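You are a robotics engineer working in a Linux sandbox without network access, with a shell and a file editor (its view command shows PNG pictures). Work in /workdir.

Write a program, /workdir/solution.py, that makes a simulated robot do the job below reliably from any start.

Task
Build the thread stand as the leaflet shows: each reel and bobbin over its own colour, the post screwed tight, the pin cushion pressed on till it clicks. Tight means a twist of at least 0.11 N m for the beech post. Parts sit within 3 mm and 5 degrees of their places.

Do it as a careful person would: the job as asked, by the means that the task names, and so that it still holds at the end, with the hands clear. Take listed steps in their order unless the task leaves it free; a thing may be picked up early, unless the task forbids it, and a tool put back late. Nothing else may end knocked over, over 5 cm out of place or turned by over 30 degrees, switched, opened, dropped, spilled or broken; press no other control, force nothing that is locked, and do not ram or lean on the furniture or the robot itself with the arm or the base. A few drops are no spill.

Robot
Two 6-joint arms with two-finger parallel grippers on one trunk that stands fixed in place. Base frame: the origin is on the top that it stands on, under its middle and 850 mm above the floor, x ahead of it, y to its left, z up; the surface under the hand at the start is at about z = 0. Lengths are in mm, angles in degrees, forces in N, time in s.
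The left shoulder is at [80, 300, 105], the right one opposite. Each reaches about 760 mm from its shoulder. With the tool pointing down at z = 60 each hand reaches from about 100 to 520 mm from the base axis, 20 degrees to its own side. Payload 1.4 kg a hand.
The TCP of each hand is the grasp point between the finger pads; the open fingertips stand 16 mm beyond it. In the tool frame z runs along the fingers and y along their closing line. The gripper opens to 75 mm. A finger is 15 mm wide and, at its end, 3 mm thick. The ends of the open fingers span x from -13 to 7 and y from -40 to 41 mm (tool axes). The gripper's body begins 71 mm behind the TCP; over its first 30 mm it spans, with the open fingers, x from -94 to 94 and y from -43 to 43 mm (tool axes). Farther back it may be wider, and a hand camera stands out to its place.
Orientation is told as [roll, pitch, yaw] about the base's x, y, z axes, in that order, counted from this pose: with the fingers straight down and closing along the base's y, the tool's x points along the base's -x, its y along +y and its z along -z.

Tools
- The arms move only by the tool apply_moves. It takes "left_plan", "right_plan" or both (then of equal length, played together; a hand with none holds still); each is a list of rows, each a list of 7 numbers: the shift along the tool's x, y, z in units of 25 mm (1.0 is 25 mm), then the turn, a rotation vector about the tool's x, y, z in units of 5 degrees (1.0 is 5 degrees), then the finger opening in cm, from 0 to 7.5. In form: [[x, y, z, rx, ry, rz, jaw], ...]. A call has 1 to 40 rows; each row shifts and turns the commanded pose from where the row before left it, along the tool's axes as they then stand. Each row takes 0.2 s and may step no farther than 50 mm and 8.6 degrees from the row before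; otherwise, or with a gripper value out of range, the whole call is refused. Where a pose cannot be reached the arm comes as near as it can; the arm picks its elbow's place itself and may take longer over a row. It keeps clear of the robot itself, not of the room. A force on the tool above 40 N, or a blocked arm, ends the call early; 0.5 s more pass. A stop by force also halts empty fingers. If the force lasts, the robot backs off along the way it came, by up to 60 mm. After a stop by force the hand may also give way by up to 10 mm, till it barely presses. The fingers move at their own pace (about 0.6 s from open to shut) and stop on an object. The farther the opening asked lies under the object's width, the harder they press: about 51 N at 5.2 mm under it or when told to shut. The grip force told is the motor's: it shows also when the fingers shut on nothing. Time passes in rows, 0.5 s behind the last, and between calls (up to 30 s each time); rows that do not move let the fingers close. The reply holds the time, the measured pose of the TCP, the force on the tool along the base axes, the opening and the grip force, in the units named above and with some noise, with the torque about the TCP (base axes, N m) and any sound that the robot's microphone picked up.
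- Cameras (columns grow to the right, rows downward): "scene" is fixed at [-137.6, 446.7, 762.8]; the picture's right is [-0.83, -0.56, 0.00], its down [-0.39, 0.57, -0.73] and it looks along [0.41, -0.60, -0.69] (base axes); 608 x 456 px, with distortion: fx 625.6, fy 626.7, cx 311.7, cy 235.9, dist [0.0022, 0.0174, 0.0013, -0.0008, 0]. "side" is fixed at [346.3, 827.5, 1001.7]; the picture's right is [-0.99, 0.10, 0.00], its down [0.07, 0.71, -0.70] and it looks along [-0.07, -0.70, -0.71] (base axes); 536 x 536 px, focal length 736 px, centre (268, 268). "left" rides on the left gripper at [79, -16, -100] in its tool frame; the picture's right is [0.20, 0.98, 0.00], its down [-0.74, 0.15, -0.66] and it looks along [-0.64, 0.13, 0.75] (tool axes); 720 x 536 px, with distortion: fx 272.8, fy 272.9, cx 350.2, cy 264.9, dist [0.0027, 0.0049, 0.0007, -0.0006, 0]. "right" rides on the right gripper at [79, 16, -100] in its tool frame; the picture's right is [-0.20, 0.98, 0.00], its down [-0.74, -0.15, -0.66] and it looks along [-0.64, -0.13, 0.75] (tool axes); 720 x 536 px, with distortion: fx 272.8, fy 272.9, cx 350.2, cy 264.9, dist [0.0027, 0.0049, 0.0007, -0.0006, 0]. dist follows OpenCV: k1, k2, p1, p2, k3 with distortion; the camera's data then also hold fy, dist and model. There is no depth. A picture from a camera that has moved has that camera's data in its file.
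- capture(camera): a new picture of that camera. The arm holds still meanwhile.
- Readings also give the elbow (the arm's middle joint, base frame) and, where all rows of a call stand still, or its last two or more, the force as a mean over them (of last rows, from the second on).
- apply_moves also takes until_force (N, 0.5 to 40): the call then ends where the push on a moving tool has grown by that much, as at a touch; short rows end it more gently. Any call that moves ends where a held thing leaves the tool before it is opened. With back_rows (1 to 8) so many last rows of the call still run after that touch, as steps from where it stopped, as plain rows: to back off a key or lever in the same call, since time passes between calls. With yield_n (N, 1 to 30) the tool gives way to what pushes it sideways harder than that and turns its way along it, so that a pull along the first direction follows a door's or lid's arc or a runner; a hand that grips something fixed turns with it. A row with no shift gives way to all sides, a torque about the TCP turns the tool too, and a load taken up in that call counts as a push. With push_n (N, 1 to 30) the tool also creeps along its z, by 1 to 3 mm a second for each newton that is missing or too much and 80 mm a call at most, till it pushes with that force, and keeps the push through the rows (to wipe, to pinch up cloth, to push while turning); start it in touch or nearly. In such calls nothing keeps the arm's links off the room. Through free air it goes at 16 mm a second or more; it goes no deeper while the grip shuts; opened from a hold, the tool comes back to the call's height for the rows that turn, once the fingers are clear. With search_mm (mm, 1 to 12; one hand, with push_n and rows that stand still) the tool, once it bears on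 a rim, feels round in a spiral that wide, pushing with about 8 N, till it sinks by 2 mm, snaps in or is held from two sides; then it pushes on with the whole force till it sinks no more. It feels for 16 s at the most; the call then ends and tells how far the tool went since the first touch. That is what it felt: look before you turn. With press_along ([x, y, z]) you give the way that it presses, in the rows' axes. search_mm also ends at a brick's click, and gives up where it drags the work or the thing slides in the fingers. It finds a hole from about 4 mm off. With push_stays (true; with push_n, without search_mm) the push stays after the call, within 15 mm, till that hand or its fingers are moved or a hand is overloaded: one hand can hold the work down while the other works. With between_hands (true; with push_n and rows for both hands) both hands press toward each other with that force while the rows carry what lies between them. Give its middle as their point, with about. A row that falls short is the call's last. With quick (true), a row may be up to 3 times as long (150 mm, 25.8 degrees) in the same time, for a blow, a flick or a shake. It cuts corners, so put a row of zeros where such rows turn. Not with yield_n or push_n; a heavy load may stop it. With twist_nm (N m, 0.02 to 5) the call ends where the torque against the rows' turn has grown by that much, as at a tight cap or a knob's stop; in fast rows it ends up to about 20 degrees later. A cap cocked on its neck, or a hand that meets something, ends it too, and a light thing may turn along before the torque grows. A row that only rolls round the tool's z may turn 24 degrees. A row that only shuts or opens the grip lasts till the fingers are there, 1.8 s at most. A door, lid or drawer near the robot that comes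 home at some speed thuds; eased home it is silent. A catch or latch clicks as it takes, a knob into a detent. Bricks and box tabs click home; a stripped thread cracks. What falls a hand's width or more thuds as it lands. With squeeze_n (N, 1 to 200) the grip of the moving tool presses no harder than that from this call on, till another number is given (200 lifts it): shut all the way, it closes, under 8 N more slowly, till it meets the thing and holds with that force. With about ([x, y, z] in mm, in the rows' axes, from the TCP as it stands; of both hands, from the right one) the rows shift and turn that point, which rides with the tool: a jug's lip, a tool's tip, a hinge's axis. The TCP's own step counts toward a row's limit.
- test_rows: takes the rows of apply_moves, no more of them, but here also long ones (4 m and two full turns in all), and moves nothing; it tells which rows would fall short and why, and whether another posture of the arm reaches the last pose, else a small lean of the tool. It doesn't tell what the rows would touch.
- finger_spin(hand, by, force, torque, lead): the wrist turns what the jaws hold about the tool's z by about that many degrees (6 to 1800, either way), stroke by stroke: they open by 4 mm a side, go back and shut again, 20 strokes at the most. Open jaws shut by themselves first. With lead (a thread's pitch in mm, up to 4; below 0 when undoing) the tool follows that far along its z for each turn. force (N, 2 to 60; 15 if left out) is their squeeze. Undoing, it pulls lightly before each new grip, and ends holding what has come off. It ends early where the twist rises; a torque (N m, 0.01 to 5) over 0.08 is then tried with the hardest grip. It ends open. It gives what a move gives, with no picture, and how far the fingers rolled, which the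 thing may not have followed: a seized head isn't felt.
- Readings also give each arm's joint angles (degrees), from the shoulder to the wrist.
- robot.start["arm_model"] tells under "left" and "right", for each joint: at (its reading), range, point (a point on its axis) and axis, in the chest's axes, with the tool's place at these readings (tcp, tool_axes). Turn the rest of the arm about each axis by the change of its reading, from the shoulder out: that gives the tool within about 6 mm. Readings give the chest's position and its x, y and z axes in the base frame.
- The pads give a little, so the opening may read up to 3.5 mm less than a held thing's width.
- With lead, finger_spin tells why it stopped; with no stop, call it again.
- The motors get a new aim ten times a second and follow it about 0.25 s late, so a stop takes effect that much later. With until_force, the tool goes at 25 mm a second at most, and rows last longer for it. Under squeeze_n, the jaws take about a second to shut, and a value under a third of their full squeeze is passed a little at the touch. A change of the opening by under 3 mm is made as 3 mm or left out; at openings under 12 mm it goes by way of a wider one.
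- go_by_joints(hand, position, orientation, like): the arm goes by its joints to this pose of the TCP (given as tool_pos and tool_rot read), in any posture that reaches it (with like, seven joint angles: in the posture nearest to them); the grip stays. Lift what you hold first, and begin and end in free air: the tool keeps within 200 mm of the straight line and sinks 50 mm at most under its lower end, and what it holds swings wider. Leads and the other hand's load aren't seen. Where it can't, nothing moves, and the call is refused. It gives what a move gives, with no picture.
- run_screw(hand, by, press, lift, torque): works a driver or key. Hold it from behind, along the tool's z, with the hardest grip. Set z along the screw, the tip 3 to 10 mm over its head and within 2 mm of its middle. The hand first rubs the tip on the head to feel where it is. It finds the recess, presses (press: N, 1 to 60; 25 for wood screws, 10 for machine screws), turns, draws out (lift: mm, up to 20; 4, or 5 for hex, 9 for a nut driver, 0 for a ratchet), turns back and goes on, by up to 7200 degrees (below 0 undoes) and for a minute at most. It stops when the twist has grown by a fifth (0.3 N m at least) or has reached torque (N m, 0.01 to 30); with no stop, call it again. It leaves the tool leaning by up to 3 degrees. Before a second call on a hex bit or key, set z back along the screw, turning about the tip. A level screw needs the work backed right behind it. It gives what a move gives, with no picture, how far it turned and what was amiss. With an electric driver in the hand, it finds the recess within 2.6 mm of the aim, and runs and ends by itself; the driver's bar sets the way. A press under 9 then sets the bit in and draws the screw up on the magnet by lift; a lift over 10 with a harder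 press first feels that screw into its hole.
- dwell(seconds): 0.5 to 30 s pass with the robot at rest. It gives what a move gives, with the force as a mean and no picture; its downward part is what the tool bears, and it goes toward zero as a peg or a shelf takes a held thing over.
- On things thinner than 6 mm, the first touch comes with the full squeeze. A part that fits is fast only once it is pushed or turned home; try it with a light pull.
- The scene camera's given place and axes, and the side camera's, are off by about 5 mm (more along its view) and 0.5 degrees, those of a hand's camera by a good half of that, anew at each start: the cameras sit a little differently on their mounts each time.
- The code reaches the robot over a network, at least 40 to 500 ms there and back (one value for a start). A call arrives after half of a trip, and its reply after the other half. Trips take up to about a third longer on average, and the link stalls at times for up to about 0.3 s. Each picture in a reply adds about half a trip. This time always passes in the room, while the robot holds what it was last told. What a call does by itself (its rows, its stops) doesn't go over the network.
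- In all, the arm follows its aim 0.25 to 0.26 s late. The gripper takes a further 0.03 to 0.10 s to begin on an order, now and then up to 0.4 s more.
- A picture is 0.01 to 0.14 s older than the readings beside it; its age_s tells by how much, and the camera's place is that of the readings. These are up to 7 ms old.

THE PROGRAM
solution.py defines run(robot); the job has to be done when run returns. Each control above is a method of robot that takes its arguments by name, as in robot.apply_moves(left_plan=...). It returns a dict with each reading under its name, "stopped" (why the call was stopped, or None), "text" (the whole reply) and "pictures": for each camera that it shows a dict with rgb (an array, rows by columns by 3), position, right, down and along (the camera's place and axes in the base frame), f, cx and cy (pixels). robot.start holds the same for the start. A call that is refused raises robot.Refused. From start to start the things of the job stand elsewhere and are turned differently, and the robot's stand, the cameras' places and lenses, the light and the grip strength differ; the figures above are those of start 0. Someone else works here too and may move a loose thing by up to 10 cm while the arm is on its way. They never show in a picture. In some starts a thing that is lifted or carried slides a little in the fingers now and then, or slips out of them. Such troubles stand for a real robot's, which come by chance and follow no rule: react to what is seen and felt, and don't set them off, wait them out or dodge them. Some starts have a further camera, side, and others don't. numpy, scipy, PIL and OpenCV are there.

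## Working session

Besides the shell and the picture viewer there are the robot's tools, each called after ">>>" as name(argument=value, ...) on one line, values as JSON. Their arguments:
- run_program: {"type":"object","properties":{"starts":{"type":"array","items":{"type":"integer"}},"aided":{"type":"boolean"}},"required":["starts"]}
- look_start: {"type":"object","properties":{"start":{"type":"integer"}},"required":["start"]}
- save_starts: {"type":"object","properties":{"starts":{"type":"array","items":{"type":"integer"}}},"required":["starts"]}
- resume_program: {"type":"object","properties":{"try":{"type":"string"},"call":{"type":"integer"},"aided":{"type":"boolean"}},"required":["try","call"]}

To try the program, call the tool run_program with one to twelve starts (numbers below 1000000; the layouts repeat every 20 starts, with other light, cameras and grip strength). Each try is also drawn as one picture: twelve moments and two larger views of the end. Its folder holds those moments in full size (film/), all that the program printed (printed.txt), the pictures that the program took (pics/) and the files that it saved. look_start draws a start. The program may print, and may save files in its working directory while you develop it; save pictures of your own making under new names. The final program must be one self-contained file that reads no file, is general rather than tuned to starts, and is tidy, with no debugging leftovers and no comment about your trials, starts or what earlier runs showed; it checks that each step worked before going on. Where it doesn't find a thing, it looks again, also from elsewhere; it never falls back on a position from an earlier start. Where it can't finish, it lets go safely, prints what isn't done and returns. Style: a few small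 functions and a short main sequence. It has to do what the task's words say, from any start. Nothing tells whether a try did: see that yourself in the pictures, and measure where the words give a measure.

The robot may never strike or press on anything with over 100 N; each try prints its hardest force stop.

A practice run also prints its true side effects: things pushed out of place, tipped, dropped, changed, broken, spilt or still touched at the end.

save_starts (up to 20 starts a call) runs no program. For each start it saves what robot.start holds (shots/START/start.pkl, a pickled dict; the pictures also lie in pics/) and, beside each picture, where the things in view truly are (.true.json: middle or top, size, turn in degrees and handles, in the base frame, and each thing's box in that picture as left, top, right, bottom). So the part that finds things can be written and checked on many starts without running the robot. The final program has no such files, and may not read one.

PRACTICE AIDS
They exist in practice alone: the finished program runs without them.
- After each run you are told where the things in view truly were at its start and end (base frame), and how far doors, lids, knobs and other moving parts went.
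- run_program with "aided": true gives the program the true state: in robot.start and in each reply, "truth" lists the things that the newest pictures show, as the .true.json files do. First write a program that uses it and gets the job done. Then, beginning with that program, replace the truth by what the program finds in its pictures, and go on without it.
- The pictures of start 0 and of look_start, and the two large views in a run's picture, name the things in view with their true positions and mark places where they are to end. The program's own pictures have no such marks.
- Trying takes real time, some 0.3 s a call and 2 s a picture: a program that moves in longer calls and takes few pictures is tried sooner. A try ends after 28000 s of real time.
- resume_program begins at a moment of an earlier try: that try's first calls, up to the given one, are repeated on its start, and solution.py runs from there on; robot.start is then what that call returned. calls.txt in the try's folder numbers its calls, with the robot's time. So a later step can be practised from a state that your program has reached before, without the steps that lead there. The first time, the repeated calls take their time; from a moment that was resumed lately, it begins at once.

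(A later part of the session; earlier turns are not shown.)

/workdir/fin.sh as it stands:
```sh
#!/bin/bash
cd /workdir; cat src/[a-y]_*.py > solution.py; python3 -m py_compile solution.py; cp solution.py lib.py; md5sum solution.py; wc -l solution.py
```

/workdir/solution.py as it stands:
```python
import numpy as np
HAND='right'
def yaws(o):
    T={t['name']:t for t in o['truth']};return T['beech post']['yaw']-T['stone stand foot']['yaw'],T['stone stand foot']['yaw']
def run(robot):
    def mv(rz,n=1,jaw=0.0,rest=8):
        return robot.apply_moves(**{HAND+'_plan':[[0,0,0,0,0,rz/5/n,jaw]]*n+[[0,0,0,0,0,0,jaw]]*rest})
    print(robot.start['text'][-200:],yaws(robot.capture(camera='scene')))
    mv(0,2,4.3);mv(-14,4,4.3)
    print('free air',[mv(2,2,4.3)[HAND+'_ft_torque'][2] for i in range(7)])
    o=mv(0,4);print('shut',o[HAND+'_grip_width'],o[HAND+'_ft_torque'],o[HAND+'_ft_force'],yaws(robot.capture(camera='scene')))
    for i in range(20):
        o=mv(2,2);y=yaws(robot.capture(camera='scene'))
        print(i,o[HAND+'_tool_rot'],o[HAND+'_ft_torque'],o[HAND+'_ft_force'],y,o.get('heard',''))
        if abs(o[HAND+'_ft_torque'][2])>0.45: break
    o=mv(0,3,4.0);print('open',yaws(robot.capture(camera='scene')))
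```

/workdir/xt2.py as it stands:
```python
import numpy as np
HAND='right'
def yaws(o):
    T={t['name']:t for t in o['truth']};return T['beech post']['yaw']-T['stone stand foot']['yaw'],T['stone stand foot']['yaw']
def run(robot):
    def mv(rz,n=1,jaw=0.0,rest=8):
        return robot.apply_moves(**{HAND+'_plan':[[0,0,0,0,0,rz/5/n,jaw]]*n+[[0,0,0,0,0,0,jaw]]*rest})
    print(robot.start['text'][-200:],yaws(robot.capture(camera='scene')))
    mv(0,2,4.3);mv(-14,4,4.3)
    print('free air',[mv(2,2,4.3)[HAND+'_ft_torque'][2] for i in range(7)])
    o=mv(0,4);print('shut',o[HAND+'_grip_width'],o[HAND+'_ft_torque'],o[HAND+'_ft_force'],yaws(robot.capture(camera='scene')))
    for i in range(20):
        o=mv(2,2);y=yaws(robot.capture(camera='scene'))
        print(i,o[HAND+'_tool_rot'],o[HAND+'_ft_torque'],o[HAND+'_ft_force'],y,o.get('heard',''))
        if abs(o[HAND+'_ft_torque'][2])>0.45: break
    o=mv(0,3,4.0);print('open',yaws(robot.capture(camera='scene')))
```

>>> resume_program(try="043_start372", call=220, aided=true)

```text
start 372: the program crashed; ended at 796 s after 1 calls; force stops 0; side effects: none; picture: runs/045_start372/film.png
truly, at the start (base frame, mm): stone stand foot middle [292.0, -50.0, 21.0], turned -89.0 degrees; brass spindle middle [345.0, 232.0, 53.0], turned -90.0 degrees; red cotton reel middle [335.0, -300.0, 25.0], turned -90.0 degrees; red machine bobbin middle [265.0, -250.0, 10.0], turned -90.0 degrees; brass spindle middle [345.0, 187.0, 53.0], turned -90.0 degrees; blue cotton reel middle [335.0, -198.0, 25.0], turned -90.0 degrees; blue machine bobbin middle [265.0, -352.0, 10.0], turned -90.0 degrees; brass spindle middle [345.0, 143.0, 53.0], turned -90.0 degrees; yellow cotton reel middle [335.0, -352.0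, 25.0], turned -90.0 degrees; yellow machine bobbin middle [265.0, -199.0, 10.0], turned -90.0 degrees; brass spindle middle [345.0, 97.0, 53.0], turned -90.0 degrees; green cotton reel middle [335.0, -249.0, 25.0], turned -90.0 degrees; green machine bobbin middle [265.0, -301.0, 10.0], turned -90.0 degrees; beech post middle [268.0, 210.0, 58.0], turned -90.0 degrees; purple pin cushion middle [268.0, 125.0, 22.0], turned -90.0 degrees; reel tray middle [300.0, -275.0, 6.0], turned -90.0 degrees
truly, at the end (base frame, mm): stone stand foot middle [365.0, -48.0, 21.0], turned -89.0 degrees; brass spindle middle [345.0, 232.0, 53.0], turned -90.0 degrees; red cotton reel middle [335.0, -300.0, 25.0], turned -90.0 degrees; red machine bobbin middle [265.0, -250.0, 10.0], turned -90.0 degrees; brass spindle middle [345.0, 187.0, 53.0], turned -90.0 degrees; blue cotton reel middle [335.0, -198.0, 25.0], turned -90.0 degrees; blue machine bobbin middle [265.0, -352.0, 10.0], turned -90.0 degrees; brass spindle middle [345.0, 142.0, 53.0], turned -90.0 degrees; yellow cotton reel middle [335.0, -352.0, 25.0], turned -90.0 degrees; yellow machine bobbin middle [265.0, -199.0, 10.0], turned -90.0 degrees; brass spindle middle [345.0, 97.0, 53.0], turned -90.0 degrees; green cotton reel middle [335.0, -249.0, 25.0], turned -90.0 degrees; green machine bobbin middle [265.0, -301.0, 10.0], turned -90.0 degrees; beech post middle [365.0, -48.0, 83.0], turned -108.0 degrees; purple pin cushion middle [268.0, 125.0, 22.0], turned -90.0 degrees; thread stand leaflet middle [570.0, -50.0, 133.0], turned -90.0 degrees
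Traceback (most recent call last):
  File "solution.py", line 8, in run
    print(robot.start['text'][-200:],yaws(robot.capture(camera='scene')))
                                     ~~~~^^^^^^^^^^^^^^^^^^^^^^^^^^^^^^^
  File "solution.py", line 4, in yaws
    T={t['name']:t for t in o['truth']};return T['beech post']['yaw']-T['stone stand foot']['yaw'],T['stone stand foot']['yaw']
                                               ~^^^^^^^^^^^^^^
KeyError: 'beech post'
```

```bash
cd /workdir && sed -i "s/camera='scene'/camera=HAND/g" xt2.py && cp xt2.py solution.py
```

```text
(no output)
```

>>> resume_program(try="043_start372", call=220, aided=true)

```text
start 372: the program ran to its end; ended at 844 s after 28 calls; force stops 0; side effects: none; picture: runs/046_start372/film.png
truly, at the start (base frame, mm): stone stand foot middle [292.0, -50.0, 21.0], turned -89.0 degrees; brass spindle middle [345.0, 232.0, 53.0], turned -90.0 degrees; red cotton reel middle [335.0, -300.0, 25.0], turned -90.0 degrees; red machine bobbin middle [265.0, -250.0, 10.0], turned -90.0 degrees; brass spindle middle [345.0, 187.0, 53.0], turned -90.0 degrees; blue cotton reel middle [335.0, -198.0, 25.0], turned -90.0 degrees; blue machine bobbin middle [265.0, -352.0, 10.0], turned -90.0 degrees; brass spindle middle [345.0, 143.0, 53.0], turned -90.0 degrees; yellow cotton reel middle [335.0, -352.0, 25.0], turned -90.0 degrees; yellow machine bobbin middle [265.0, -199.0, 10.0], turned -90.0 degrees; brass spindle middle [345.0, 97.0, 53.0], turned -90.0 degrees; green cotton reel middle [335.0, -249.0, 25.0], turned -90.0 degrees; green machine bobbin middle [265.0, -301.0, 10.0], turned -90.0 degrees; beech post middle [268.0, 210.0, 58.0], turned -90.0 degrees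; purple pin cushion middle [268.0, 125.0, 22.0], turned -90.0 degrees; reel tray middle [300.0, -275.0, 6.0], turned -90.0 degrees
truly, at the end (base frame, mm): stone stand foot middle [365.0, -48.0, 21.0], turned -89.0 degrees; brass spindle middle [345.0, 232.0, 53.0], turned -90.0 degrees; red cotton reel middle [335.0, -300.0, 25.0], turned -90.0 degrees; red machine bobbin middle [265.0, -250.0, 10.0], turned -90.0 degrees; brass spindle middle [345.0, 187.0, 53.0], turned -90.0 degrees; blue cotton reel middle [335.0, -198.0, 25.0], turned -90.0 degrees; blue machine bobbin middle [265.0, -352.0, 10.0], turned -90.0 degrees; brass spindle middle [345.0, 142.0, 53.0], turned -90.0 degrees; yellow cotton reel middle [335.0, -352.0, 25.0], turned -90.0 degrees; yellow machine bobbin middle [265.0, -199.0, 10.0], turned -90.0 degrees; brass spindle middle [345.0, 97.0, 53.0], turned -90.0 degrees; green cotton reel middle [335.0, -249.0, 25.0], turned -90.0 degrees; green machine bobbin middle [265.0, -301.0, 10.0], turned -90.0 degrees; beech post middle [365.0, -48.0, 83.0], turned -114.0 degrees; purple pin cushion middle [268.0, 125.0, 22.0], turned -90.0 degrees; thread stand leaflet middle [570.0, -50.0, 133.0], turned -90.0 degrees
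0, 314.1]
chest position: [0.1, -0.1, 105.0]
chest axes: [[1.0, 0.0, 0.0], [0.0, 1.0, 0.0], [0.0, 0.0, 1.0]]
fingers rolled: 7.0
strokes: 2
stopped: the twist at the wrist rose to the torque asked for (-19.0, -89.0)
free air [0.01, 0.05, 0.02, 0.04, 0.02, 0.02, 0.05]
shut 25.2 [-0.02, -0.09, 0.03] [-1.6, -0.5, -0.5] (-19.0, -89.0)
0 [3.0, -0.9, 27.9] [0.08, -0.03, 0.17] [-0.4, 0.3, -0.4] (-19.0, -89.0) 
1 [3.1, -0.7, 26.0] [0.03, -0.03, 0.22] [-1.5, -1.1, 0.0] (-21.0, -89.0) 
2 [3.2, -0.7, 24.1] [0.03, 0.01, 0.19] [2.2, 1.9, 2.8] (-23.0, -89.0) 
3 [3.2, -0.6, 22.0] [-0.03, 0.07, 0.22] [4.4, 2.6, 5.1] (-25.0, -89.0) 
4 [3.2, -0.4, 20.7] [0.03, 0.01, 0.29] [-0.6, 0.0, 0.9] (-25.0, -89.0) 
5 [3.2, -0.5, 19.2] [0.0, 0.06, 0.45] [2.2, 0.6, 2.2] (-25.0, -89.0) 
6 [3.3, -0.5, 18.0] [-0.04, 0.07, 0.61] [2.5, 1.8, 2.6] (-25.0, -89.0) 
open (-25.0, -89.0)
```

```bash
cd /workdir && ./fin.sh && cmp solution.py runs/043_start372/solution.py && echo same
for s in 435 456; do python3 - $s <<'P'
import sys,re
L=[l.split() for l in open(f'/workdir/runs/043_start{sys.argv[1]}/calls.txt')]
caps=[(int(l[0]),float(l[1])) for l in L if len(l)>3 and l[3]=='capture']
import glob
fs=sorted(glob.glob(f'/workdir/runs/043_start{sys.argv[1]}/pics/*.png'))
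s=''.join('L' if 'left' in f else 'R' if 'right' in f else '' for f in fs)
i=s.rfind('RRRRLLLL');print(sys.argv[1],len(fs),s,i);k=[f for f in fs if 'left' in f or 'right' in f];print([x.split('/')[-1] for x in k[i-6:i+14]])
P
done
```

```text
4d588f73e9f42921ccbff7965c4e5a67  solution.py
1406 solution.py
same
435 167 LRRRRRRRRRRRRRLLLLLLLLLLLLRRRRRLLLLLLRRRRRRRRRRRRRRRLLLLLLLLLLLLLLLLLLLLLLLLLLLLLLRRRRRRLLLLLRRRRRRRRRRRRRRRRRRRRRRRRRRRRRRRRRRRRRRRRRRRRRRRRRRRRRRRRRRRRRRRRRRRRRRRR 84
['355_left.png', '357_left.png', '362_left.png', '365_left.png', '369_right.png', '373_right.png', '375_right.png', '378_right.png', '380_right.png', '382_right.png', '385_left.png', '387_left.png', '389_left.png', '391_left.png', '393_left.png', '397_right.png', '400_right.png', '406_right.png', '409_right.png', '416_right.png']
456 169 LRRRRRRRRRRRRRLLLLLLLLLLLLRRRRRLLLLLLLLLLLLLLRRRRRRRRRRRRRRRLLLLLLLLLLLLLLLLLLLLLLLLLLLRRRRRRRRRRRRRRRRRRRRRRRRRRRRRRRRRRRRRRLLLLRRRRRRRRRRRRRRRRRRRRRRRRRRRRRRRRRRRRRR 121
['492_right.png', '494_right.png', '498_right.png', '501_right.png', '504_right.png', '509_right.png', '511_right.png', '513_right.png', '516_right.png', '518_right.png', '521_left.png', '523_left.png', '525_left.png', '527_left.png', '530_right.png', '533_right.png', '540_right.png', '543_right.png', '548_right.png', '556_right.png']
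```

```bash
cd /workdir && python3 - <<'P'
import cv2,numpy as np,glob
def im(d,n):
    a=cv2.imread(glob.glob(f'runs/043_start{d}/pics/{n:03d}_*.png')[0]);a=cv2.resize(a,None,fx=.66,fy=.66);cv2.putText(a,f'{d}:{n}',(5,22),0,.7,(0,0,255),2);return a
fs=sorted(glob.glob('runs/043_start435/pics/*_right.png'));print([f[-13:-10] for f in fs[:20]])
n0=[int(f[-13:-10]) for f in sorted(glob.glob('runs/043_start435/pics/*_right.png'))]
n1=[int(f[-13:-10]) for f in sorted(glob.glob('runs/043_start456/pics/*_right.png'))]
rows=[[im(435,n0[2]),im(435,369),im(435,375)],[im(435,397),im(435,400),im(435,406)],[im(456,n1[2]),im(456,504),im(456,511)],[im(456,530),im(456,533),im(456,540)]]
cv2.imwrite('v/m1.png',np.vstack([np.hstack(r) for r in rows]))
P
```

```text
['000', '007', '009', '012', '014', '016', '019', '021', '024', '026', '028', '031', '033', '068', '070', '073', '075', '077', '121', '128']
```

View /workdir/v/m1.png

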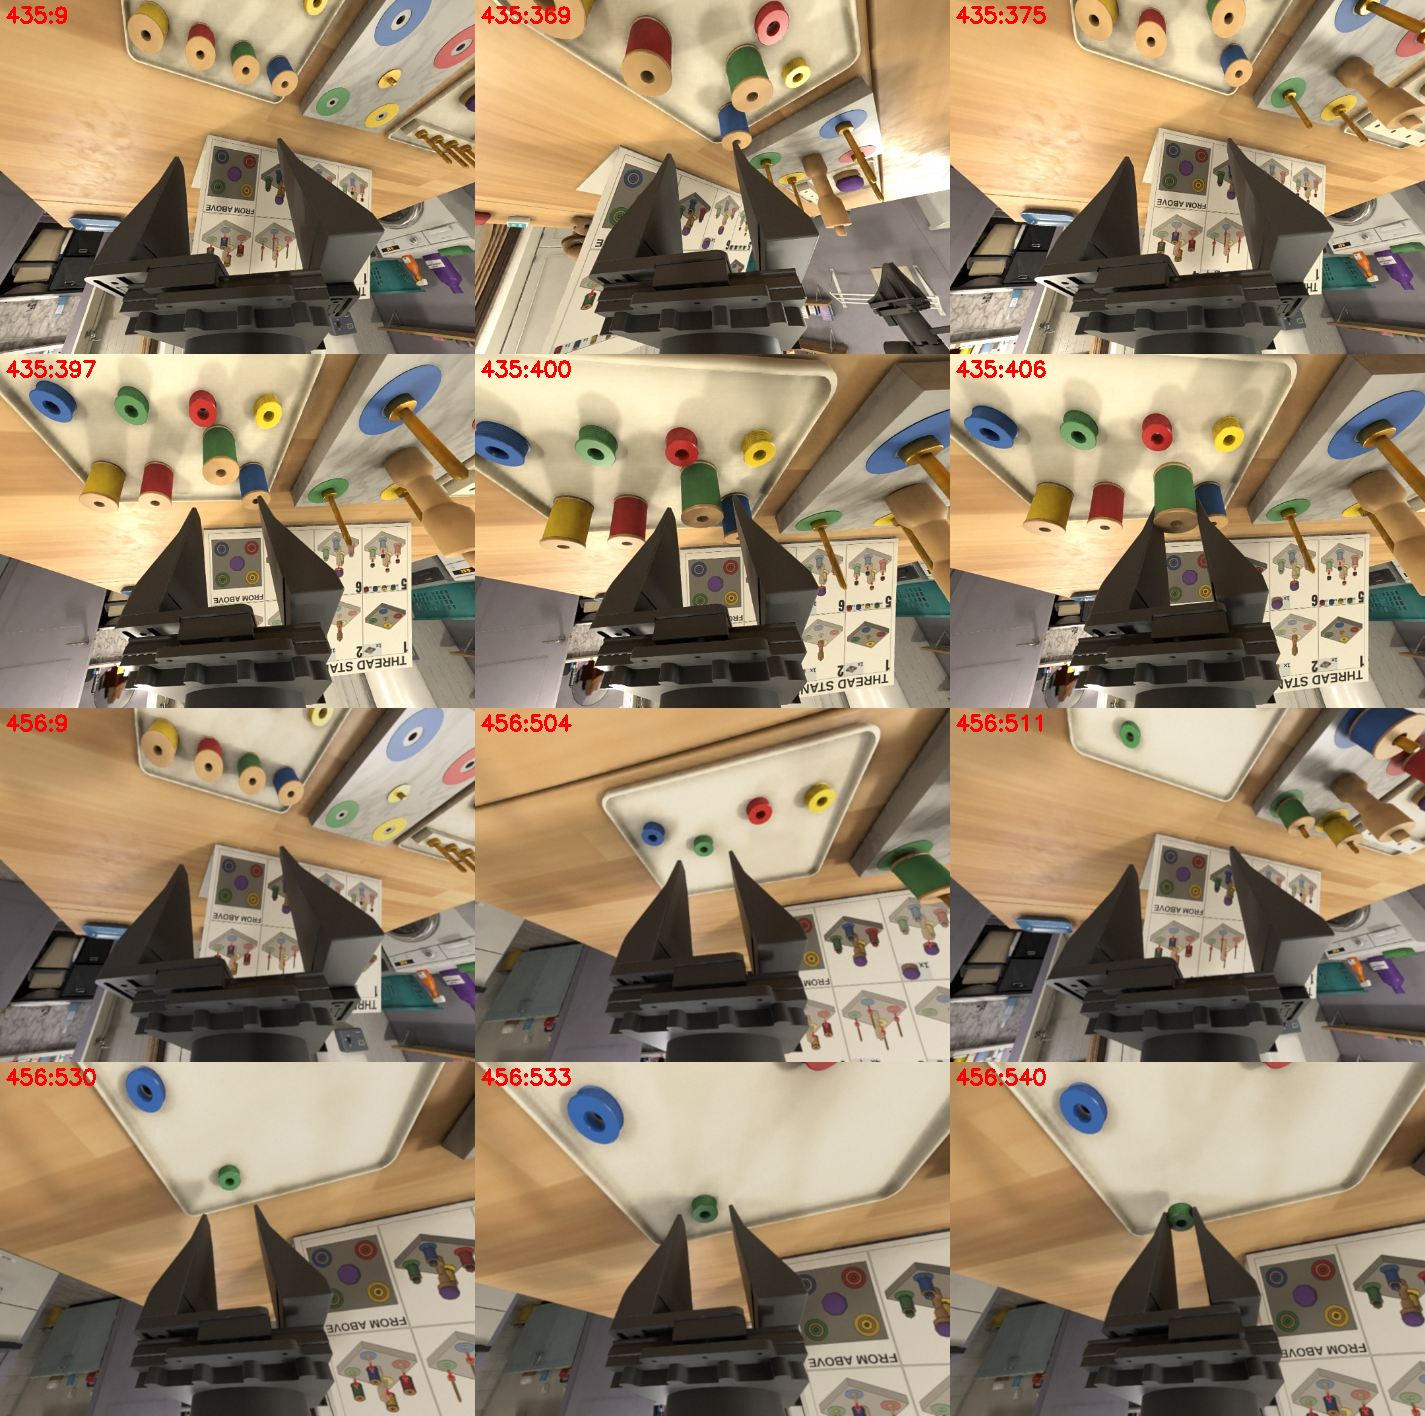

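>>> run_program(starts=[620,641,662,685,706,727,749,771,784,810,836,855])

```text
start 620: the program ran to its end; ended at 1003 s after 628 calls; force stops 0; side effects: none; picture: runs/047_start620/film.png
truly, at the start (base frame, mm): stone stand foot middle [298.0, -52.0, 21.0], turned -88.0 degrees; brass spindle middle [345.0, 232.0, 53.0], turned -90.0 degrees; red cotton reel middle [335.0, -300.0, 25.0], turned -90.0 degrees; red machine bobbin middle [265.0, -250.0, 10.0], turned -90.0 degrees; brass spindle middle [345.0, 187.0, 53.0], turned -90.0 degrees; blue cotton reel middle [335.0, -198.0, 25.0], turned -90.0 degrees; blue machine bobbin middle [265.0, -352.0, 10.0], turned -90.0 degrees; brass spindle middle [345.0, 143.0, 53.0], turned -90.0 degrees; yellow cotton reel middle [335.0, -352.0, 25.0], turned -90.0 degrees; yellow machine bobbin middle [265.0, -199.0, 10.0], turned -90.0 degrees; brass spindle middle [345.0, 97.0, 53.0], turned -90.0 degrees; green cotton reel middle [335.0, -249.0, 25.0], turned -90.0 degrees; green machine bobbin middle [265.0, -301.0, 10.0], turned -90.0 degrees; beech post middle [268.0, 210.0, 58.0], turned -90.0 degrees; purple pin cushion middle [268.0, 125.0, 22.0], turned -90.0 degrees; reel tray middle [300.0, -275.0, 6.0], turned -90.0 degrees
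truly, at the end (base frame, mm): stone stand foot middle [298.0, -52.0, 21.0], turned -88.0 degrees; brass spindle middle [248.0, -6.0, 54.0], turned -146.0 degrees; red cotton reel middle [247.0, -6.0, 57.0], turned -52.0 degrees; red machine bobbin middle [248.0, -7.0, 84.0], turned -51.0 degrees; brass spindle middle [252.0, -102.0, 54.0], turned -126.0 degrees; blue cotton reel middle [251.0, -102.0, 57.0], turned -62.0 degrees; blue machine bobbin middle [252.0, -102.0, 84.0], turned -21.0 degrees; brass spindle middle [344.0, -2.0, 54.0], turned -107.0 degrees; yellow cotton reel middle [344.0, -2.0, 57.0], turned 6.0 degrees; yellow machine bobbin middle [344.0, -2.0, 85.0], turned -63.0 degrees; brass spindle middle [347.0, -98.0, 54.0], turned -98.0 degrees; green cotton reel middle [347.0, -99.0, 57.0], turned -98.0 degrees; green machine bobbin middle [347.0, -98.0, 84.0], turned -33.0 degrees; beech post middle [298.0, -52.0, 83.0], turned -124.0 degrees; purple pin cushion middle [298.0, -52.0, 143.0], turned -83.0 degrees; reel tray middle [302.0, -258.0, 6.0], turned -91.0 degrees
The thread stand is built.

start 641: the program ran to its end; ended at 1003 s after 597 calls; force stops 0; side effects: none; picture: runs/047_start641/film.png
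truly, at the start (base frame, mm): stone stand foot middle [304.0, -59.0, 21.0], turned -94.0 degrees; brass spindle middle [345.0, 232.0, 53.0], turned -90.0 degrees; red cotton reel middle [330.0, -302.0, 25.0], turned -89.0 degrees; red machine bobbin middle [259.0, -252.0, 10.0], turned -89.0 degrees; brass spindle middle [345.0, 187.0, 53.0], turned -90.0 degrees; blue cotton reel middle [328.0, -200.0, 25.0], turned -89.0 degrees; blue machine bobbin middle [261.0, -354.0, 10.0], turned -89.0 degrees; brass spindle middle [345.0, 143.0, 53.0], turned -90.0 degrees; yellow cotton reel middle [331.0, -353.0, 25.0], turned -89.0 degrees; yellow machine bobbin middle [258.0, -201.0, 10.0], turned -89.0 degrees; brass spindle middle [345.0, 97.0, 53.0], turned -90.0 degrees; green cotton reel middle [329.0, -251.0, 25.0], turned -89.0 degrees; green machine bobbin middle [260.0, -303.0, 10.0], turned -89.0 degrees; beech post middle [268.0, 210.0, 58.0], turned -90.0 degrees; purple pin cushion middle [268.0, 125.0, 22.0], turned -90.0 degrees; reel tray middle [295.0, -277.0, 6.0], turned -89.0 degrees
truly, at the end (base frame, mm): stone stand foot middle [304.0, -59.0, 21.0], turned -94.0 degrees; brass spindle middle [260.0, -7.0, 54.0], turned -141.0 degrees; red cotton reel middle [259.0, -8.0, 57.0], turned -59.0 degrees; red machine bobbin middle [260.0, -8.0, 84.0], turned -52.0 degrees; brass spindle middle [253.0, -103.0, 54.0], turned -136.0 degrees; blue cotton reel middle [252.0, -104.0, 57.0], turned -63.0 degrees; blue machine bobbin middle [253.0, -103.0, 84.0], turned -25.0 degrees; brass spindle middle [356.0, -14.0, 54.0], turned -108.0 degrees; yellow cotton reel middle [356.0, -15.0, 57.0], turned 39.0 degrees; yellow machine bobbin middle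 [356.0, -14.0, 84.0], turned -70.0 degrees; brass spindle middle [348.0, -110.0, 54.0], turned -95.0 degrees; green cotton reel middle [348.0, -111.0, 57.0], turned -112.0 degrees; green machine bobbin middle [348.0, -110.0, 84.0], turned -67.0 degrees; beech post middle [304.0, -59.0, 83.0], turned -124.0 degrees; purple pin cushion middle [304.0, -59.0, 143.0], turned -98.0 degrees; reel tray middle [295.0, -277.0, 6.0], turned -89.0 degrees
The thread stand is built.

start 662: the program ran to its end; ended at 1030 s after 669 calls; force stops 0; side effects: none; picture: runs/047_start662/film.png
truly, at the start (base frame, mm): stone stand foot middle [304.0, -64.0, 21.0], turned -85.0 degrees; brass spindle middle [345.0, 232.0, 53.0], turned -90.0 degrees; red cotton reel middle [335.0, -300.0, 25.0], turned -90.0 degrees; red machine bobbin middle [265.0, -250.0, 10.0], turned -90.0 degrees; brass spindle middle [345.0, 187.0, 53.0], turned -90.0 degrees; blue cotton reel middle [335.0, -198.0, 25.0], turned -90.0 degrees; blue machine bobbin middle [265.0, -352.0, 10.0], turned -90.0 degrees; brass spindle middle [345.0, 143.0, 53.0], turned -90.0 degrees; yellow cotton reel middle [335.0, -352.0, 25.0], turned -90.0 degrees; yellow machine bobbin middle [265.0, -199.0, 10.0], turned -90.0 degrees; brass spindle middle [345.0, 97.0, 53.0], turned -90.0 degrees; green cotton reel middle [335.0, -249.0, 25.0], turned -90.0 degrees; green machine bobbin middle [265.0, -301.0, 10.0], turned -90.0 degrees; beech post middle [268.0, 210.0, 58.0], turned -90.0 degrees; purple pin cushion middle [268.0, 125.0, 22.0], turned -90.0 degrees; reel tray middle [300.0, -275.0, 6.0], turned -90.0 degrees
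truly, at the end (base frame, mm): stone stand foot middle [304.0, -64.0, 21.0], turned -85.0 degrees; brass spindle middle [252.0, -20.0, 54.0], turned 175.0 degrees; red cotton reel middle [252.0, -20.0, 57.0], turned -51.0 degrees; red machine bobbin middle [252.0, -20.0, 84.0], turned -53.0 degrees; brass spindle middle [261.0, -116.0, 54.0], turned -127.0 degrees; blue cotton reel middle [260.0, -117.0, 57.0], turned -74.0 degrees; blue machine bobbin middle [261.0, -116.0, 84.0], turned -38.0 degrees; brass spindle middle [348.0, -12.0, 54.0], turned -107.0 degrees; yellow cotton reel middle [348.0, -12.0, 57.0], turned -122.0 degrees; yellow machine bobbin middle [348.0, -12.0, 84.0], turned -70.0 degrees; brass spindle middle [357.0, -107.0, 54.0], turned -100.0 degrees; green cotton reel middle [357.0, -107.0, 57.0], turned -102.0 degrees; green machine bobbin middle [357.0, -107.0, 84.0], turned -59.0 degrees; beech post middle [304.0, -64.0, 83.0], turned -122.0 degrees; purple pin cushion middle [304.0, -64.0, 143.0], turned -99.0 degrees; reel tray middle [300.0, -275.0, 6.0], turned -90.0 degrees
red reel over the red ring: the red reel is not where it was
The thread stand is built.

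start 685: the program ran to its end; ended at 1040 s after 608 calls; force stops 0; side effects: none; picture: runs/047_start685/film.png
truly, at the start (base frame, mm): stone stand foot middle [300.0, -73.0, 21.0], turned -87.0 degrees; brass spindle middle [345.0, 232.0, 53.0], turned -90.0 degrees; red cotton reel middle [335.0, -300.0, 25.0], turned -90.0 degrees; red machine bobbin middle [265.0, -250.0, 10.0], turned -90.0 degrees; brass spindle middle [345.0, 187.0, 53.0], turned -90.0 degrees; blue cotton reel middle [335.0, -198.0, 25.0], turned -90.0 degrees; blue machine bobbin middle [265.0, -352.0, 10.0], turned -90.0 degrees; brass spindle middle [345.0, 143.0, 53.0], turned -90.0 degrees; yellow cotton reel middle [335.0, -352.0, 25.0], turned -90.0 degrees; yellow machine bobbin middle [265.0, -199.0, 10.0], turned -90.0 degrees; brass spindle middle [345.0, 97.0, 53.0], turned -90.0 degrees; green cotton reel middle [335.0, -249.0, 25.0], turned -90.0 degrees; green machine bobbin middle [265.0, -301.0, 10.0], turned -90.0 degrees; beech post middle [268.0, 210.0, 58.0], turned -90.0 degrees; purple pin cushion middle [268.0, 125.0, 22.0], turned -90.0 degrees; reel tray middle [300.0, -275.0, 6.0], turned -90.0 degrees
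truly, at the end (base frame, mm): stone stand foot middle [300.0, -73.0, 21.0], turned -87.0 degrees; brass spindle middle [249.0, -27.0, 54.0], turned -144.0 degrees; red cotton reel middle [249.0, -28.0, 57.0], turned -48.0 degrees; red machine bobbin middle [249.0, -27.0, 84.0], turned -53.0 degrees; brass spindle middle [254.0, -123.0, 54.0], turned -121.0 degrees; blue cotton reel middle [253.0, -124.0, 57.0], turned -65.0 degrees; blue machine bobbin middle [254.0, -123.0, 84.0], turned -27.0 degrees; brass spindle middle [346.0, -23.0, 54.0], turned -112.0 degrees; yellow cotton reel middle [346.0, -23.0, 57.0], turned -33.0 degrees; yellow machine bobbin middle [346.0, -23.0, 84.0], turned -69.0 degrees; brass spindle middle [350.0, -119.0, 54.0], turned -101.0 degrees; green cotton reel middle [349.0, -119.0, 57.0], turned -102.0 degrees; green machine bobbin middle [350.0, -119.0, 84.0], turned -57.0 degrees; beech post middle [300.0, -73.0, 83.0], turned -125.0 degrees; purple pin cushion middle [300.0, -73.0, 143.0], turned -110.0 degrees; reel tray middle [300.0, -275.0, 6.0], turned -90.0 degrees
The thread stand is built.

start 706: the program ran to its end; ended at 978 s after 627 calls; force stops 0; side effects: none; picture: runs/047_start706/film.png
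truly, at the start (base frame, mm): stone stand foot middle [302.0, -69.0, 21.0], turned -85.0 degrees; brass spindle middle [345.0, 232.0, 53.0], turned -90.0 degrees; red cotton reel middle [335.0, -300.0, 25.0], turned -90.0 degrees; red machine bobbin middle [265.0, -250.0, 10.0], turned -90.0 degrees; brass spindle middle [345.0, 187.0, 53.0], turned -90.0 degrees; blue cotton reel middle [335.0, -198.0, 25.0], turned -90.0 degrees; blue machine bobbin middle [265.0, -352.0, 10.0], turned -90.0 degrees; brass spindle middle [345.0, 143.0, 53.0], turned -90.0 degrees; yellow cotton reel middle [335.0, -352.0, 25.0], turned -90.0 degrees; yellow machine bobbin middle [265.0, -199.0, 10.0], turned -90.0 degrees; brass spindle middle [345.0, 97.0, 53.0], turned -90.0 degrees; green cotton reel middle [335.0, -249.0, 25.0], turned -90.0 degrees; green machine bobbin middle [265.0, -301.0, 10.0], turned -90.0 degrees; beech post middle [268.0, 210.0, 58.0], turned -90.0 degrees; purple pin cushion middle [268.0, 125.0, 22.0], turned -90.0 degrees; reel tray middle [300.0, -275.0, 6.0], turned -90.0 degrees
truly, at the end (base frame, mm): stone stand foot middle [302.0, -69.0, 21.0], turned -85.0 degrees; brass spindle middle [249.0, -26.0, 54.0], turned -134.0 degrees; red cotton reel middle [249.0, -26.0, 57.0], turned -46.0 degrees; red machine bobbin middle [249.0, -26.0, 84.0], turned -50.0 degrees; brass spindle middle [258.0, -122.0, 54.0], turned -120.0 degrees; blue cotton reel middle [257.0, -122.0, 57.0], turned -66.0 degrees; blue machine bobbin middle [258.0, -122.0, 84.0], turned -28.0 degrees; brass spindle middle [346.0, -17.0, 54.0], turned -107.0 degrees; yellow cotton reel middle [345.0, -18.0, 57.0], turned -35.0 degrees; yellow machine bobbin middle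 [345.0, -18.0, 84.0], turned -68.0 degrees; brass spindle middle [354.0, -113.0, 54.0], turned -99.0 degrees; green cotton reel middle [353.0, -114.0, 57.0], turned -102.0 degrees; green machine bobbin middle [354.0, -113.0, 84.0], turned -56.0 degrees; beech post middle [302.0, -69.0, 83.0], turned -124.0 degrees; purple pin cushion middle [302.0, -69.0, 143.0], turned -110.0 degrees; reel tray middle [300.0, -275.0, 6.0], turned -90.0 degrees
The thread stand is built.

start 727: the program ran to its end; ended at 1174 s after 614 calls; force stops 0; side effects: none; picture: runs/047_start727/film.png
truly, at the start (base frame, mm): stone stand foot middle [307.0, -63.0, 21.0], turned -86.0 degrees; brass spindle middle [345.0, 232.0, 53.0], turned -90.0 degrees; red cotton reel middle [335.0, -300.0, 25.0], turned -90.0 degrees; red machine bobbin middle [265.0, -250.0, 10.0], turned -90.0 degrees; brass spindle middle [345.0, 187.0, 53.0], turned -90.0 degrees; blue cotton reel middle [335.0, -198.0, 25.0], turned -90.0 degrees; blue machine bobbin middle [265.0, -352.0, 10.0], turned -90.0 degrees; brass spindle middle [345.0, 143.0, 53.0], turned -90.0 degrees; yellow cotton reel middle [335.0, -352.0, 25.0], turned -90.0 degrees; yellow machine bobbin middle [265.0, -199.0, 10.0], turned -90.0 degrees; brass spindle middle [345.0, 97.0, 53.0], turned -90.0 degrees; green cotton reel middle [335.0, -249.0, 25.0], turned -90.0 degrees; green machine bobbin middle [265.0, -301.0, 10.0], turned -90.0 degrees; beech post middle [268.0, 210.0, 58.0], turned -90.0 degrees; purple pin cushion middle [268.0, 125.0, 22.0], turned -90.0 degrees; reel tray middle [300.0, -275.0, 6.0], turned -90.0 degrees
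truly, at the end (base frame, mm): stone stand foot middle [307.0, -63.0, 21.0], turned -86.0 degrees; brass spindle middle [255.0, -20.0, 54.0], turned -140.0 degrees; red cotton reel middle [255.0, -20.0, 57.0], turned -48.0 degrees; red machine bobbin middle [255.0, -20.0, 84.0], turned -52.0 degrees; brass spindle middle [263.0, -115.0, 54.0], turned -125.0 degrees; blue cotton reel middle [262.0, -116.0, 57.0], turned -68.0 degrees; blue machine bobbin middle [263.0, -115.0, 84.0], turned -30.0 degrees; brass spindle middle [351.0, -12.0, 54.0], turned -108.0 degrees; yellow cotton reel middle [351.0, -12.0, 57.0], turned -32.0 degrees; yellow machine bobbin middle [351.0, -12.0, 84.0], turned -69.0 degrees; brass spindle middle [358.0, -108.0, 54.0], turned -99.0 degrees; green cotton reel middle [358.0, -108.0, 57.0], turned -102.0 degrees; green machine bobbin middle [358.0, -108.0, 84.0], turned -56.0 degrees; beech post middle [307.0, -63.0, 83.0], turned -123.0 degrees; purple pin cushion middle [307.0, -63.0, 143.0], turned -110.0 degrees; reel tray middle [300.0, -275.0, 6.0], turned -90.0 degrees
The thread stand is built.

start 749: the program ran to its end; ended at 1185 s after 663 calls; force stops 0; side effects: none; picture: runs/047_start749/film.png
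truly, at the start (base frame, mm): stone stand foot middle [309.0, -51.0, 21.0], turned -86.0 degrees; brass spindle middle [345.0, 232.0, 53.0], turned -90.0 degrees; red cotton reel middle [335.0, -300.0, 25.0], turned -90.0 degrees; red machine bobbin middle [265.0, -250.0, 10.0], turned -90.0 degrees; brass spindle middle [345.0, 187.0, 53.0], turned -90.0 degrees; blue cotton reel middle [335.0, -198.0, 25.0], turned -90.0 degrees; blue machine bobbin middle [265.0, -352.0, 10.0], turned -90.0 degrees; brass spindle middle [345.0, 143.0, 53.0], turned -90.0 degrees; yellow cotton reel middle [335.0, -352.0, 25.0], turned -90.0 degrees; yellow machine bobbin middle [265.0, -199.0, 10.0], turned -90.0 degrees; brass spindle middle [345.0, 97.0, 53.0], turned -90.0 degrees; green cotton reel middle [335.0, -249.0, 25.0], turned -90.0 degrees; green machine bobbin middle [265.0, -301.0, 10.0], turned -90.0 degrees; beech post middle [268.0, 210.0, 58.0], turned -90.0 degrees; purple pin cushion middle [268.0, 125.0, 22.0], turned -90.0 degrees; reel tray middle [300.0, -275.0, 6.0], turned -90.0 degrees
truly, at the end (base frame, mm): stone stand foot middle [309.0, -51.0, 21.0], turned -86.0 degrees; brass spindle middle [258.0, -7.0, 54.0], turned -138.0 degrees; red cotton reel middle [257.0, -7.0, 57.0], turned -47.0 degrees; red machine bobbin middle [258.0, -7.0, 84.0], turned -50.0 degrees; brass spindle middle [264.0, -102.0, 54.0], turned -121.0 degrees; blue cotton reel middle [263.0, -102.0, 57.0], turned -66.0 degrees; blue machine bobbin middle [264.0, -102.0, 84.0], turned -31.0 degrees; brass spindle middle [354.0, 0.0, 54.0], turned -106.0 degrees; yellow cotton reel middle [354.0, 0.0, 57.0], turned -22.0 degrees; yellow machine bobbin middle [354.0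, 0.0, 84.0], turned -70.0 degrees; brass spindle middle [360.0, -96.0, 54.0], turned -90.0 degrees; green cotton reel middle [361.0, -95.0, 57.0], turned -96.0 degrees; green machine bobbin middle [360.0, -96.0, 84.0], turned -56.0 degrees; beech post middle [309.0, -51.0, 83.0], turned -122.0 degrees; purple pin cushion middle [309.0, -51.0, 143.0], turned -97.0 degrees; reel tray middle [300.0, -275.0, 6.0], turned -90.0 degrees
The thread stand is built.

start 771: the program ran to its end; ended at 1171 s after 651 calls; force stops 0; side effects: none; picture: runs/047_start771/film.png
truly, at the start (base frame, mm): stone stand foot middle [308.0, -70.0, 21.0], turned -87.0 degrees; brass spindle middle [345.0, 232.0, 53.0], turned -90.0 degrees; red cotton reel middle [335.0, -300.0, 25.0], turned -90.0 degrees; red machine bobbin middle [265.0, -250.0, 10.0], turned -90.0 degrees; brass spindle middle [345.0, 187.0, 53.0], turned -90.0 degrees; blue cotton reel middle [335.0, -198.0, 25.0], turned -90.0 degrees; blue machine bobbin middle [265.0, -352.0, 10.0], turned -90.0 degrees; brass spindle middle [345.0, 143.0, 53.0], turned -90.0 degrees; yellow cotton reel middle [335.0, -352.0, 25.0], turned -90.0 degrees; yellow machine bobbin middle [265.0, -199.0, 10.0], turned -90.0 degrees; brass spindle middle [345.0, 97.0, 53.0], turned -90.0 degrees; green cotton reel middle [335.0, -249.0, 25.0], turned -90.0 degrees; green machine bobbin middle [265.0, -301.0, 10.0], turned -90.0 degrees; beech post middle [268.0, 210.0, 58.0], turned -90.0 degrees; purple pin cushion middle [268.0, 125.0, 22.0], turned -90.0 degrees; reel tray middle [300.0, -275.0, 6.0], turned -90.0 degrees
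truly, at the end (base frame, mm): stone stand foot middle [308.0, -70.0, 21.0], turned -88.0 degrees; brass spindle middle [258.0, -24.0, 54.0], turned -133.0 degrees; red cotton reel middle [258.0, -25.0, 57.0], turned -51.0 degrees; red machine bobbin middle [258.0, -24.0, 84.0], turned -51.0 degrees; brass spindle middle [262.0, -121.0, 54.0], turned -125.0 degrees; blue cotton reel middle [261.0, -121.0, 57.0], turned -74.0 degrees; blue machine bobbin middle [262.0, -121.0, 84.0], turned -37.0 degrees; brass spindle middle [354.0, -21.0, 54.0], turned -106.0 degrees; yellow cotton reel middle [354.0, -21.0, 57.0], turned -109.0 degrees; yellow machine bobbin middle [354.0, -21.0, 84.0], turned -72.0 degrees; brass spindle middle [358.0, -116.0, 54.0], turned -109.0 degrees; green cotton reel middle [358.0, -117.0, 57.0], turned -104.0 degrees; green machine bobbin middle [358.0, -116.0, 84.0], turned -59.0 degrees; beech post middle [308.0, -70.0, 83.0], turned -123.0 degrees; purple pin cushion middle [308.0, -70.0, 143.0], turned -110.0 degrees; reel tray middle [300.0, -275.0, 6.0], turned -90.0 degrees
The thread stand is built.

start 784: the program ran to its end; ended at 1022 s after 598 calls; force stops 0; side effects: none; picture: runs/047_start784/film.png
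truly, at the start (base frame, mm): stone stand foot middle [310.0, -146.0, 21.0], turned -88.0 degrees; brass spindle middle [337.0, 138.0, 53.0], turned -88.0 degrees; red cotton reel middle [335.0, -400.0, 25.0], turned -90.0 degrees; red machine bobbin middle [265.0, -350.0, 10.0], turned -90.0 degrees; brass spindle middle [338.0, 93.0, 53.0], turned -88.0 degrees; blue cotton reel middle [335.0, -298.0, 25.0], turned -90.0 degrees; blue machine bobbin middle [265.0, -452.0, 10.0], turned -90.0 degrees; brass spindle middle [340.0, 48.0, 53.0], turned -88.0 degrees; yellow cotton reel middle [335.0, -452.0, 25.0], turned -90.0 degrees; yellow machine bobbin middle [265.0, -299.0, 10.0], turned -90.0 degrees; brass spindle middle [341.0, 3.0, 53.0], turned -88.0 degrees; green cotton reel middle [335.0, -349.0, 25.0], turned -90.0 degrees; green machine bobbin middle [265.0, -401.0, 10.0], turned -90.0 degrees; beech post middle [261.0, 114.0, 58.0], turned -88.0 degrees; purple pin cushion middle [263.0, 29.0, 22.0], turned -88.0 degrees; spindle tray middle [294.0, 70.0, 13.0], turned -88.0 degrees
truly, at the end (base frame, mm): stone stand foot middle [311.0, -146.0, 21.0], turned -88.0 degrees; brass spindle middle [261.0, -100.0, 54.0], turned -97.0 degrees; red cotton reel middle [260.0, -100.0, 57.0], turned -32.0 degrees; red machine bobbin middle [261.0, -100.0, 84.0], turned -26.0 degrees; brass spindle middle [264.0, -196.0, 54.0], turned -102.0 degrees; blue cotton reel middle [264.0, -195.0, 57.0], turned -71.0 degrees; blue machine bobbin middle [264.0, -196.0, 84.0], turned -22.0 degrees; brass spindle middle [357.0, -96.0, 54.0], turned -157.0 degrees; yellow cotton reel middle [357.0, -97.0, 57.0], turned -36.0 degrees; yellow machine bobbin middle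 [357.0, -96.0, 84.0], turned -54.0 degrees; brass spindle middle [360.0, -192.0, 54.0], turned -99.0 degrees; green cotton reel middle [360.0, -191.0, 57.0], turned 28.0 degrees; green machine bobbin middle [360.0, -192.0, 84.0], turned -44.0 degrees; beech post middle [311.0, -146.0, 83.0], turned -119.0 degrees; purple pin cushion middle [311.0, -146.0, 143.0], turned -104.0 degrees; reel tray middle [300.0, -375.0, 6.0], turned -90.0 degrees
The thread stand is built.

start 810: the program ran to its end; ended at 1197 s after 640 calls; force stops 0; side effects: none; picture: runs/047_start810/film.png
truly, at the start (base frame, mm): stone stand foot middle [303.0, -118.0, 21.0], turned -96.0 degrees; brass spindle middle [345.0, 182.0, 53.0], turned -90.0 degrees; red cotton reel middle [335.0, -350.0, 25.0], turned -90.0 degrees; red machine bobbin middle [265.0, -300.0, 10.0], turned -90.0 degrees; brass spindle middle [345.0, 137.0, 53.0], turned -90.0 degrees; blue cotton reel middle [335.0, -248.0, 25.0], turned -90.0 degrees; blue machine bobbin middle [265.0, -402.0, 10.0], turned -90.0 degrees; brass spindle middle [345.0, 93.0, 53.0], turned -90.0 degrees; yellow cotton reel middle [335.0, -402.0, 25.0], turned -90.0 degrees; yellow machine bobbin middle [265.0, -249.0, 10.0], turned -90.0 degrees; brass spindle middle [345.0, 47.0, 53.0], turned -90.0 degrees; green cotton reel middle [335.0, -299.0, 25.0], turned -90.0 degrees; green machine bobbin middle [265.0, -351.0, 10.0], turned -90.0 degrees; beech post middle [268.0, 160.0, 58.0], turned -90.0 degrees; purple pin cushion middle [268.0, 75.0, 22.0], turned -90.0 degrees; reel tray middle [300.0, -325.0, 6.0], turned -90.0 degrees
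truly, at the end (base frame, mm): stone stand foot middle [303.0, -118.0, 21.0], turned -96.0 degrees; brass spindle middle [260.0, -66.0, 54.0], turned -141.0 degrees; red cotton reel middle [260.0, -66.0, 57.0], turned -26.0 degrees; red machine bobbin middle [260.0, -66.0, 84.0], turned -41.0 degrees; brass spindle middle [250.0, -161.0, 54.0], turned -83.0 degrees; blue cotton reel middle [251.0, -161.0, 57.0], turned -67.0 degrees; blue machine bobbin middle [250.0, -161.0, 84.0], turned -30.0 degrees; brass spindle middle [356.0, -75.0, 54.0], turned -102.0 degrees; yellow cotton reel middle [356.0, -75.0, 57.0], turned -48.0 degrees; yellow machine bobbin middle [356.0, -75.0, 84.0], turned -72.0 degrees; brass spindle middle [345.0, -171.0, 54.0], turned -106.0 degrees; green cotton reel middle [345.0, -171.0, 57.0], turned -107.0 degrees; green machine bobbin middle [345.0, -171.0, 84.0], turned -48.0 degrees; beech post middle [303.0, -118.0, 83.0], turned -120.0 degrees; purple pin cushion middle [303.0, -118.0, 143.0], turned -114.0 degrees; reel tray middle [300.0, -325.0, 6.0], turned -90.0 degrees
The thread stand is built.

start 836: the program ran to its end; ended at 1066 s after 654 calls; force stops 0; side effects: none; picture: runs/047_start836/film.png
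truly, at the start (base frame, mm): stone stand foot middle [300.0, -50.0, 21.0], turned -90.0 degrees; brass spindle middle [345.0, 232.0, 53.0], turned -90.0 degrees; red cotton reel middle [335.0, -300.0, 25.0], turned -90.0 degrees; red machine bobbin middle [265.0, -250.0, 10.0], turned -90.0 degrees; brass spindle middle [345.0, 187.0, 53.0], turned -90.0 degrees; blue cotton reel middle [335.0, -198.0, 25.0], turned -90.0 degrees; blue machine bobbin middle [265.0, -352.0, 10.0], turned -90.0 degrees; brass spindle middle [345.0, 143.0, 53.0], turned -90.0 degrees; yellow cotton reel middle [335.0, -352.0, 25.0], turned -90.0 degrees; yellow machine bobbin middle [265.0, -199.0, 10.0], turned -90.0 degrees; brass spindle middle [345.0, 97.0, 53.0], turned -90.0 degrees; green cotton reel middle [335.0, -249.0, 25.0], turned -90.0 degrees; green machine bobbin middle [265.0, -301.0, 10.0], turned -90.0 degrees; beech post middle [268.0, 210.0, 58.0], turned -90.0 degrees; purple pin cushion middle [268.0, 125.0, 22.0], turned -90.0 degrees; reel tray middle [300.0, -275.0, 6.0], turned -90.0 degrees
truly, at the end (base frame, mm): stone stand foot middle [300.0, -50.0, 21.0], turned -90.0 degrees; brass spindle middle [252.0, -2.0, 54.0], turned -135.0 degrees; red cotton reel middle [251.0, -3.0, 57.0], turned -56.0 degrees; red machine bobbin middle [252.0, -2.0, 84.0], turned -54.0 degrees; brass spindle middle [252.0, -98.0, 54.0], turned -136.0 degrees; blue cotton reel middle [251.0, -99.0, 57.0], turned -63.0 degrees; blue machine bobbin middle [252.0, -98.0, 84.0], turned -24.0 degrees; brass spindle middle [348.0, -2.0, 54.0], turned -104.0 degrees; yellow cotton reel middle [349.0, -2.0, 57.0], turned 40.0 degrees; yellow machine bobbin middle [348.0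, -2.0, 84.0], turned -69.0 degrees; brass spindle middle [348.0, -98.0, 54.0], turned -95.0 degrees; green cotton reel middle [347.0, -99.0, 57.0], turned -99.0 degrees; green machine bobbin middle [348.0, -98.0, 84.0], turned -54.0 degrees; beech post middle [300.0, -50.0, 83.0], turned -124.0 degrees; purple pin cushion middle [300.0, -50.0, 143.0], turned -123.0 degrees; reel tray middle [300.0, -275.0, 6.0], turned -90.0 degrees
purple cushion: the purple cushion is not where it was
The thread stand is built.

start 855: the program ran to its end; ended at 1030 s after 663 calls; force stops 0; side effects: none; picture: runs/047_start855/film.png
truly, at the start (base frame, mm): stone stand foot middle [294.0, -60.0, 21.0], turned -87.0 degrees; brass spindle middle [345.0, 232.0, 53.0], turned -90.0 degrees; red cotton reel middle [335.0, -300.0, 25.0], turned -90.0 degrees; red machine bobbin middle [265.0, -250.0, 10.0], turned -90.0 degrees; brass spindle middle [345.0, 187.0, 53.0], turned -90.0 degrees; blue cotton reel middle [335.0, -198.0, 25.0], turned -90.0 degrees; blue machine bobbin middle [265.0, -352.0, 10.0], turned -90.0 degrees; brass spindle middle [345.0, 143.0, 53.0], turned -90.0 degrees; yellow cotton reel middle [335.0, -352.0, 25.0], turned -90.0 degrees; yellow machine bobbin middle [265.0, -199.0, 10.0], turned -90.0 degrees; brass spindle middle [345.0, 97.0, 53.0], turned -90.0 degrees; green cotton reel middle [335.0, -249.0, 25.0], turned -90.0 degrees; green machine bobbin middle [265.0, -301.0, 10.0], turned -90.0 degrees; beech post middle [268.0, 210.0, 58.0], turned -90.0 degrees; purple pin cushion middle [268.0, 125.0, 22.0], turned -90.0 degrees; reel tray middle [300.0, -275.0, 6.0], turned -90.0 degrees
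truly, at the end (base frame, mm): stone stand foot middle [294.0, -60.0, 21.0], turned -87.0 degrees; brass spindle middle [244.0, -15.0, 54.0], turned -137.0 degrees; red cotton reel middle [243.0, -15.0, 57.0], turned -46.0 degrees; red machine bobbin middle [244.0, -15.0, 84.0], turned -51.0 degrees; brass spindle middle [248.0, -111.0, 54.0], turned -125.0 degrees; blue cotton reel middle [248.0, -111.0, 57.0], turned -64.0 degrees; blue machine bobbin middle [248.0, -111.0, 84.0], turned -23.0 degrees; brass spindle middle [340.0, -10.0, 54.0], turned -104.0 degrees; yellow cotton reel middle [339.0, -10.0, 57.0], turned -32.0 degrees; yellow machine bobbin middle [340.0, -10.0, 84.0], turned -64.0 degrees; brass spindle middle [344.0, -107.0, 54.0], turned -99.0 degrees; green cotton reel middle [344.0, -107.0, 57.0], turned -100.0 degrees; green machine bobbin middle [344.0, -107.0, 84.0], turned -55.0 degrees; beech post middle [294.0, -60.0, 83.0], turned -125.0 degrees; purple pin cushion middle [294.0, -60.0, 143.0], turned -97.0 degrees; reel tray middle [300.0, -275.0, 6.0], turned -90.0 degrees
The thread stand is built.
```

```bash
cd /workdir && md5sum solution.py runs/047_start855/solution.py && python3 - <<'P'
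import cv2,numpy as np,glob
ims=[]
for d in sorted(glob.glob('runs/043_*')+glob.glob('runs/047_*')):
    a=cv2.imread(sorted(glob.glob(d+'/film/*.png'))[-1]);h,w=a.shape[:2]
    a=cv2.resize(a[int(.18*h):int(.9*h),int(.12*w):int(.88*w)],(360,256),interpolation=cv2.INTER_CUBIC);cv2.putText(a,d.split('start')[1],(5,22),0,.7,(0,0,255),2);ims.append(a)
cv2.imwrite('v/m1.png',np.vstack([np.hstack(ims[i:i+4]) for i in range(0,24,4)]))
fs=sorted(glob.glob('runs/047_start620/pics/*_right.png'))[-62:-7];print([f[-13:-10] for f in fs])
ims=[]
for f in fs[::1][:54]:
    a=cv2.imread(f)[:330,110:610];a=cv2.resize(a,(250,165),interpolation=cv2.INTER_AREA);cv2.putText(a,f[-13:-10],(3,16),0,.55,(0,0,255),2);ims.append(a)
cv2.imwrite('v/m2.png',np.vstack([np.hstack(ims[i:i+6]) for i in range(0,54,6)]))
P
```

```text
4d588f73e9f42921ccbff7965c4e5a67  solution.py
4d588f73e9f42921ccbff7965c4e5a67  runs/047_start855/solution.py
['375', '378', '384', '387', '391', '397', '399', '403', '406', '410', '413', '419', '422', '428', '433', '435', '440', '443', '446', '449', '455', '458', '465', '467', '471', '474', '477', '480', '487', '490', '496', '511', '514', '517', '521', '527', '531', '536', '549', '552', '555', '559', '565', '569', '575', '585', '588', '591', '595', '601', '604', '610', '620', '623', '626']
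```

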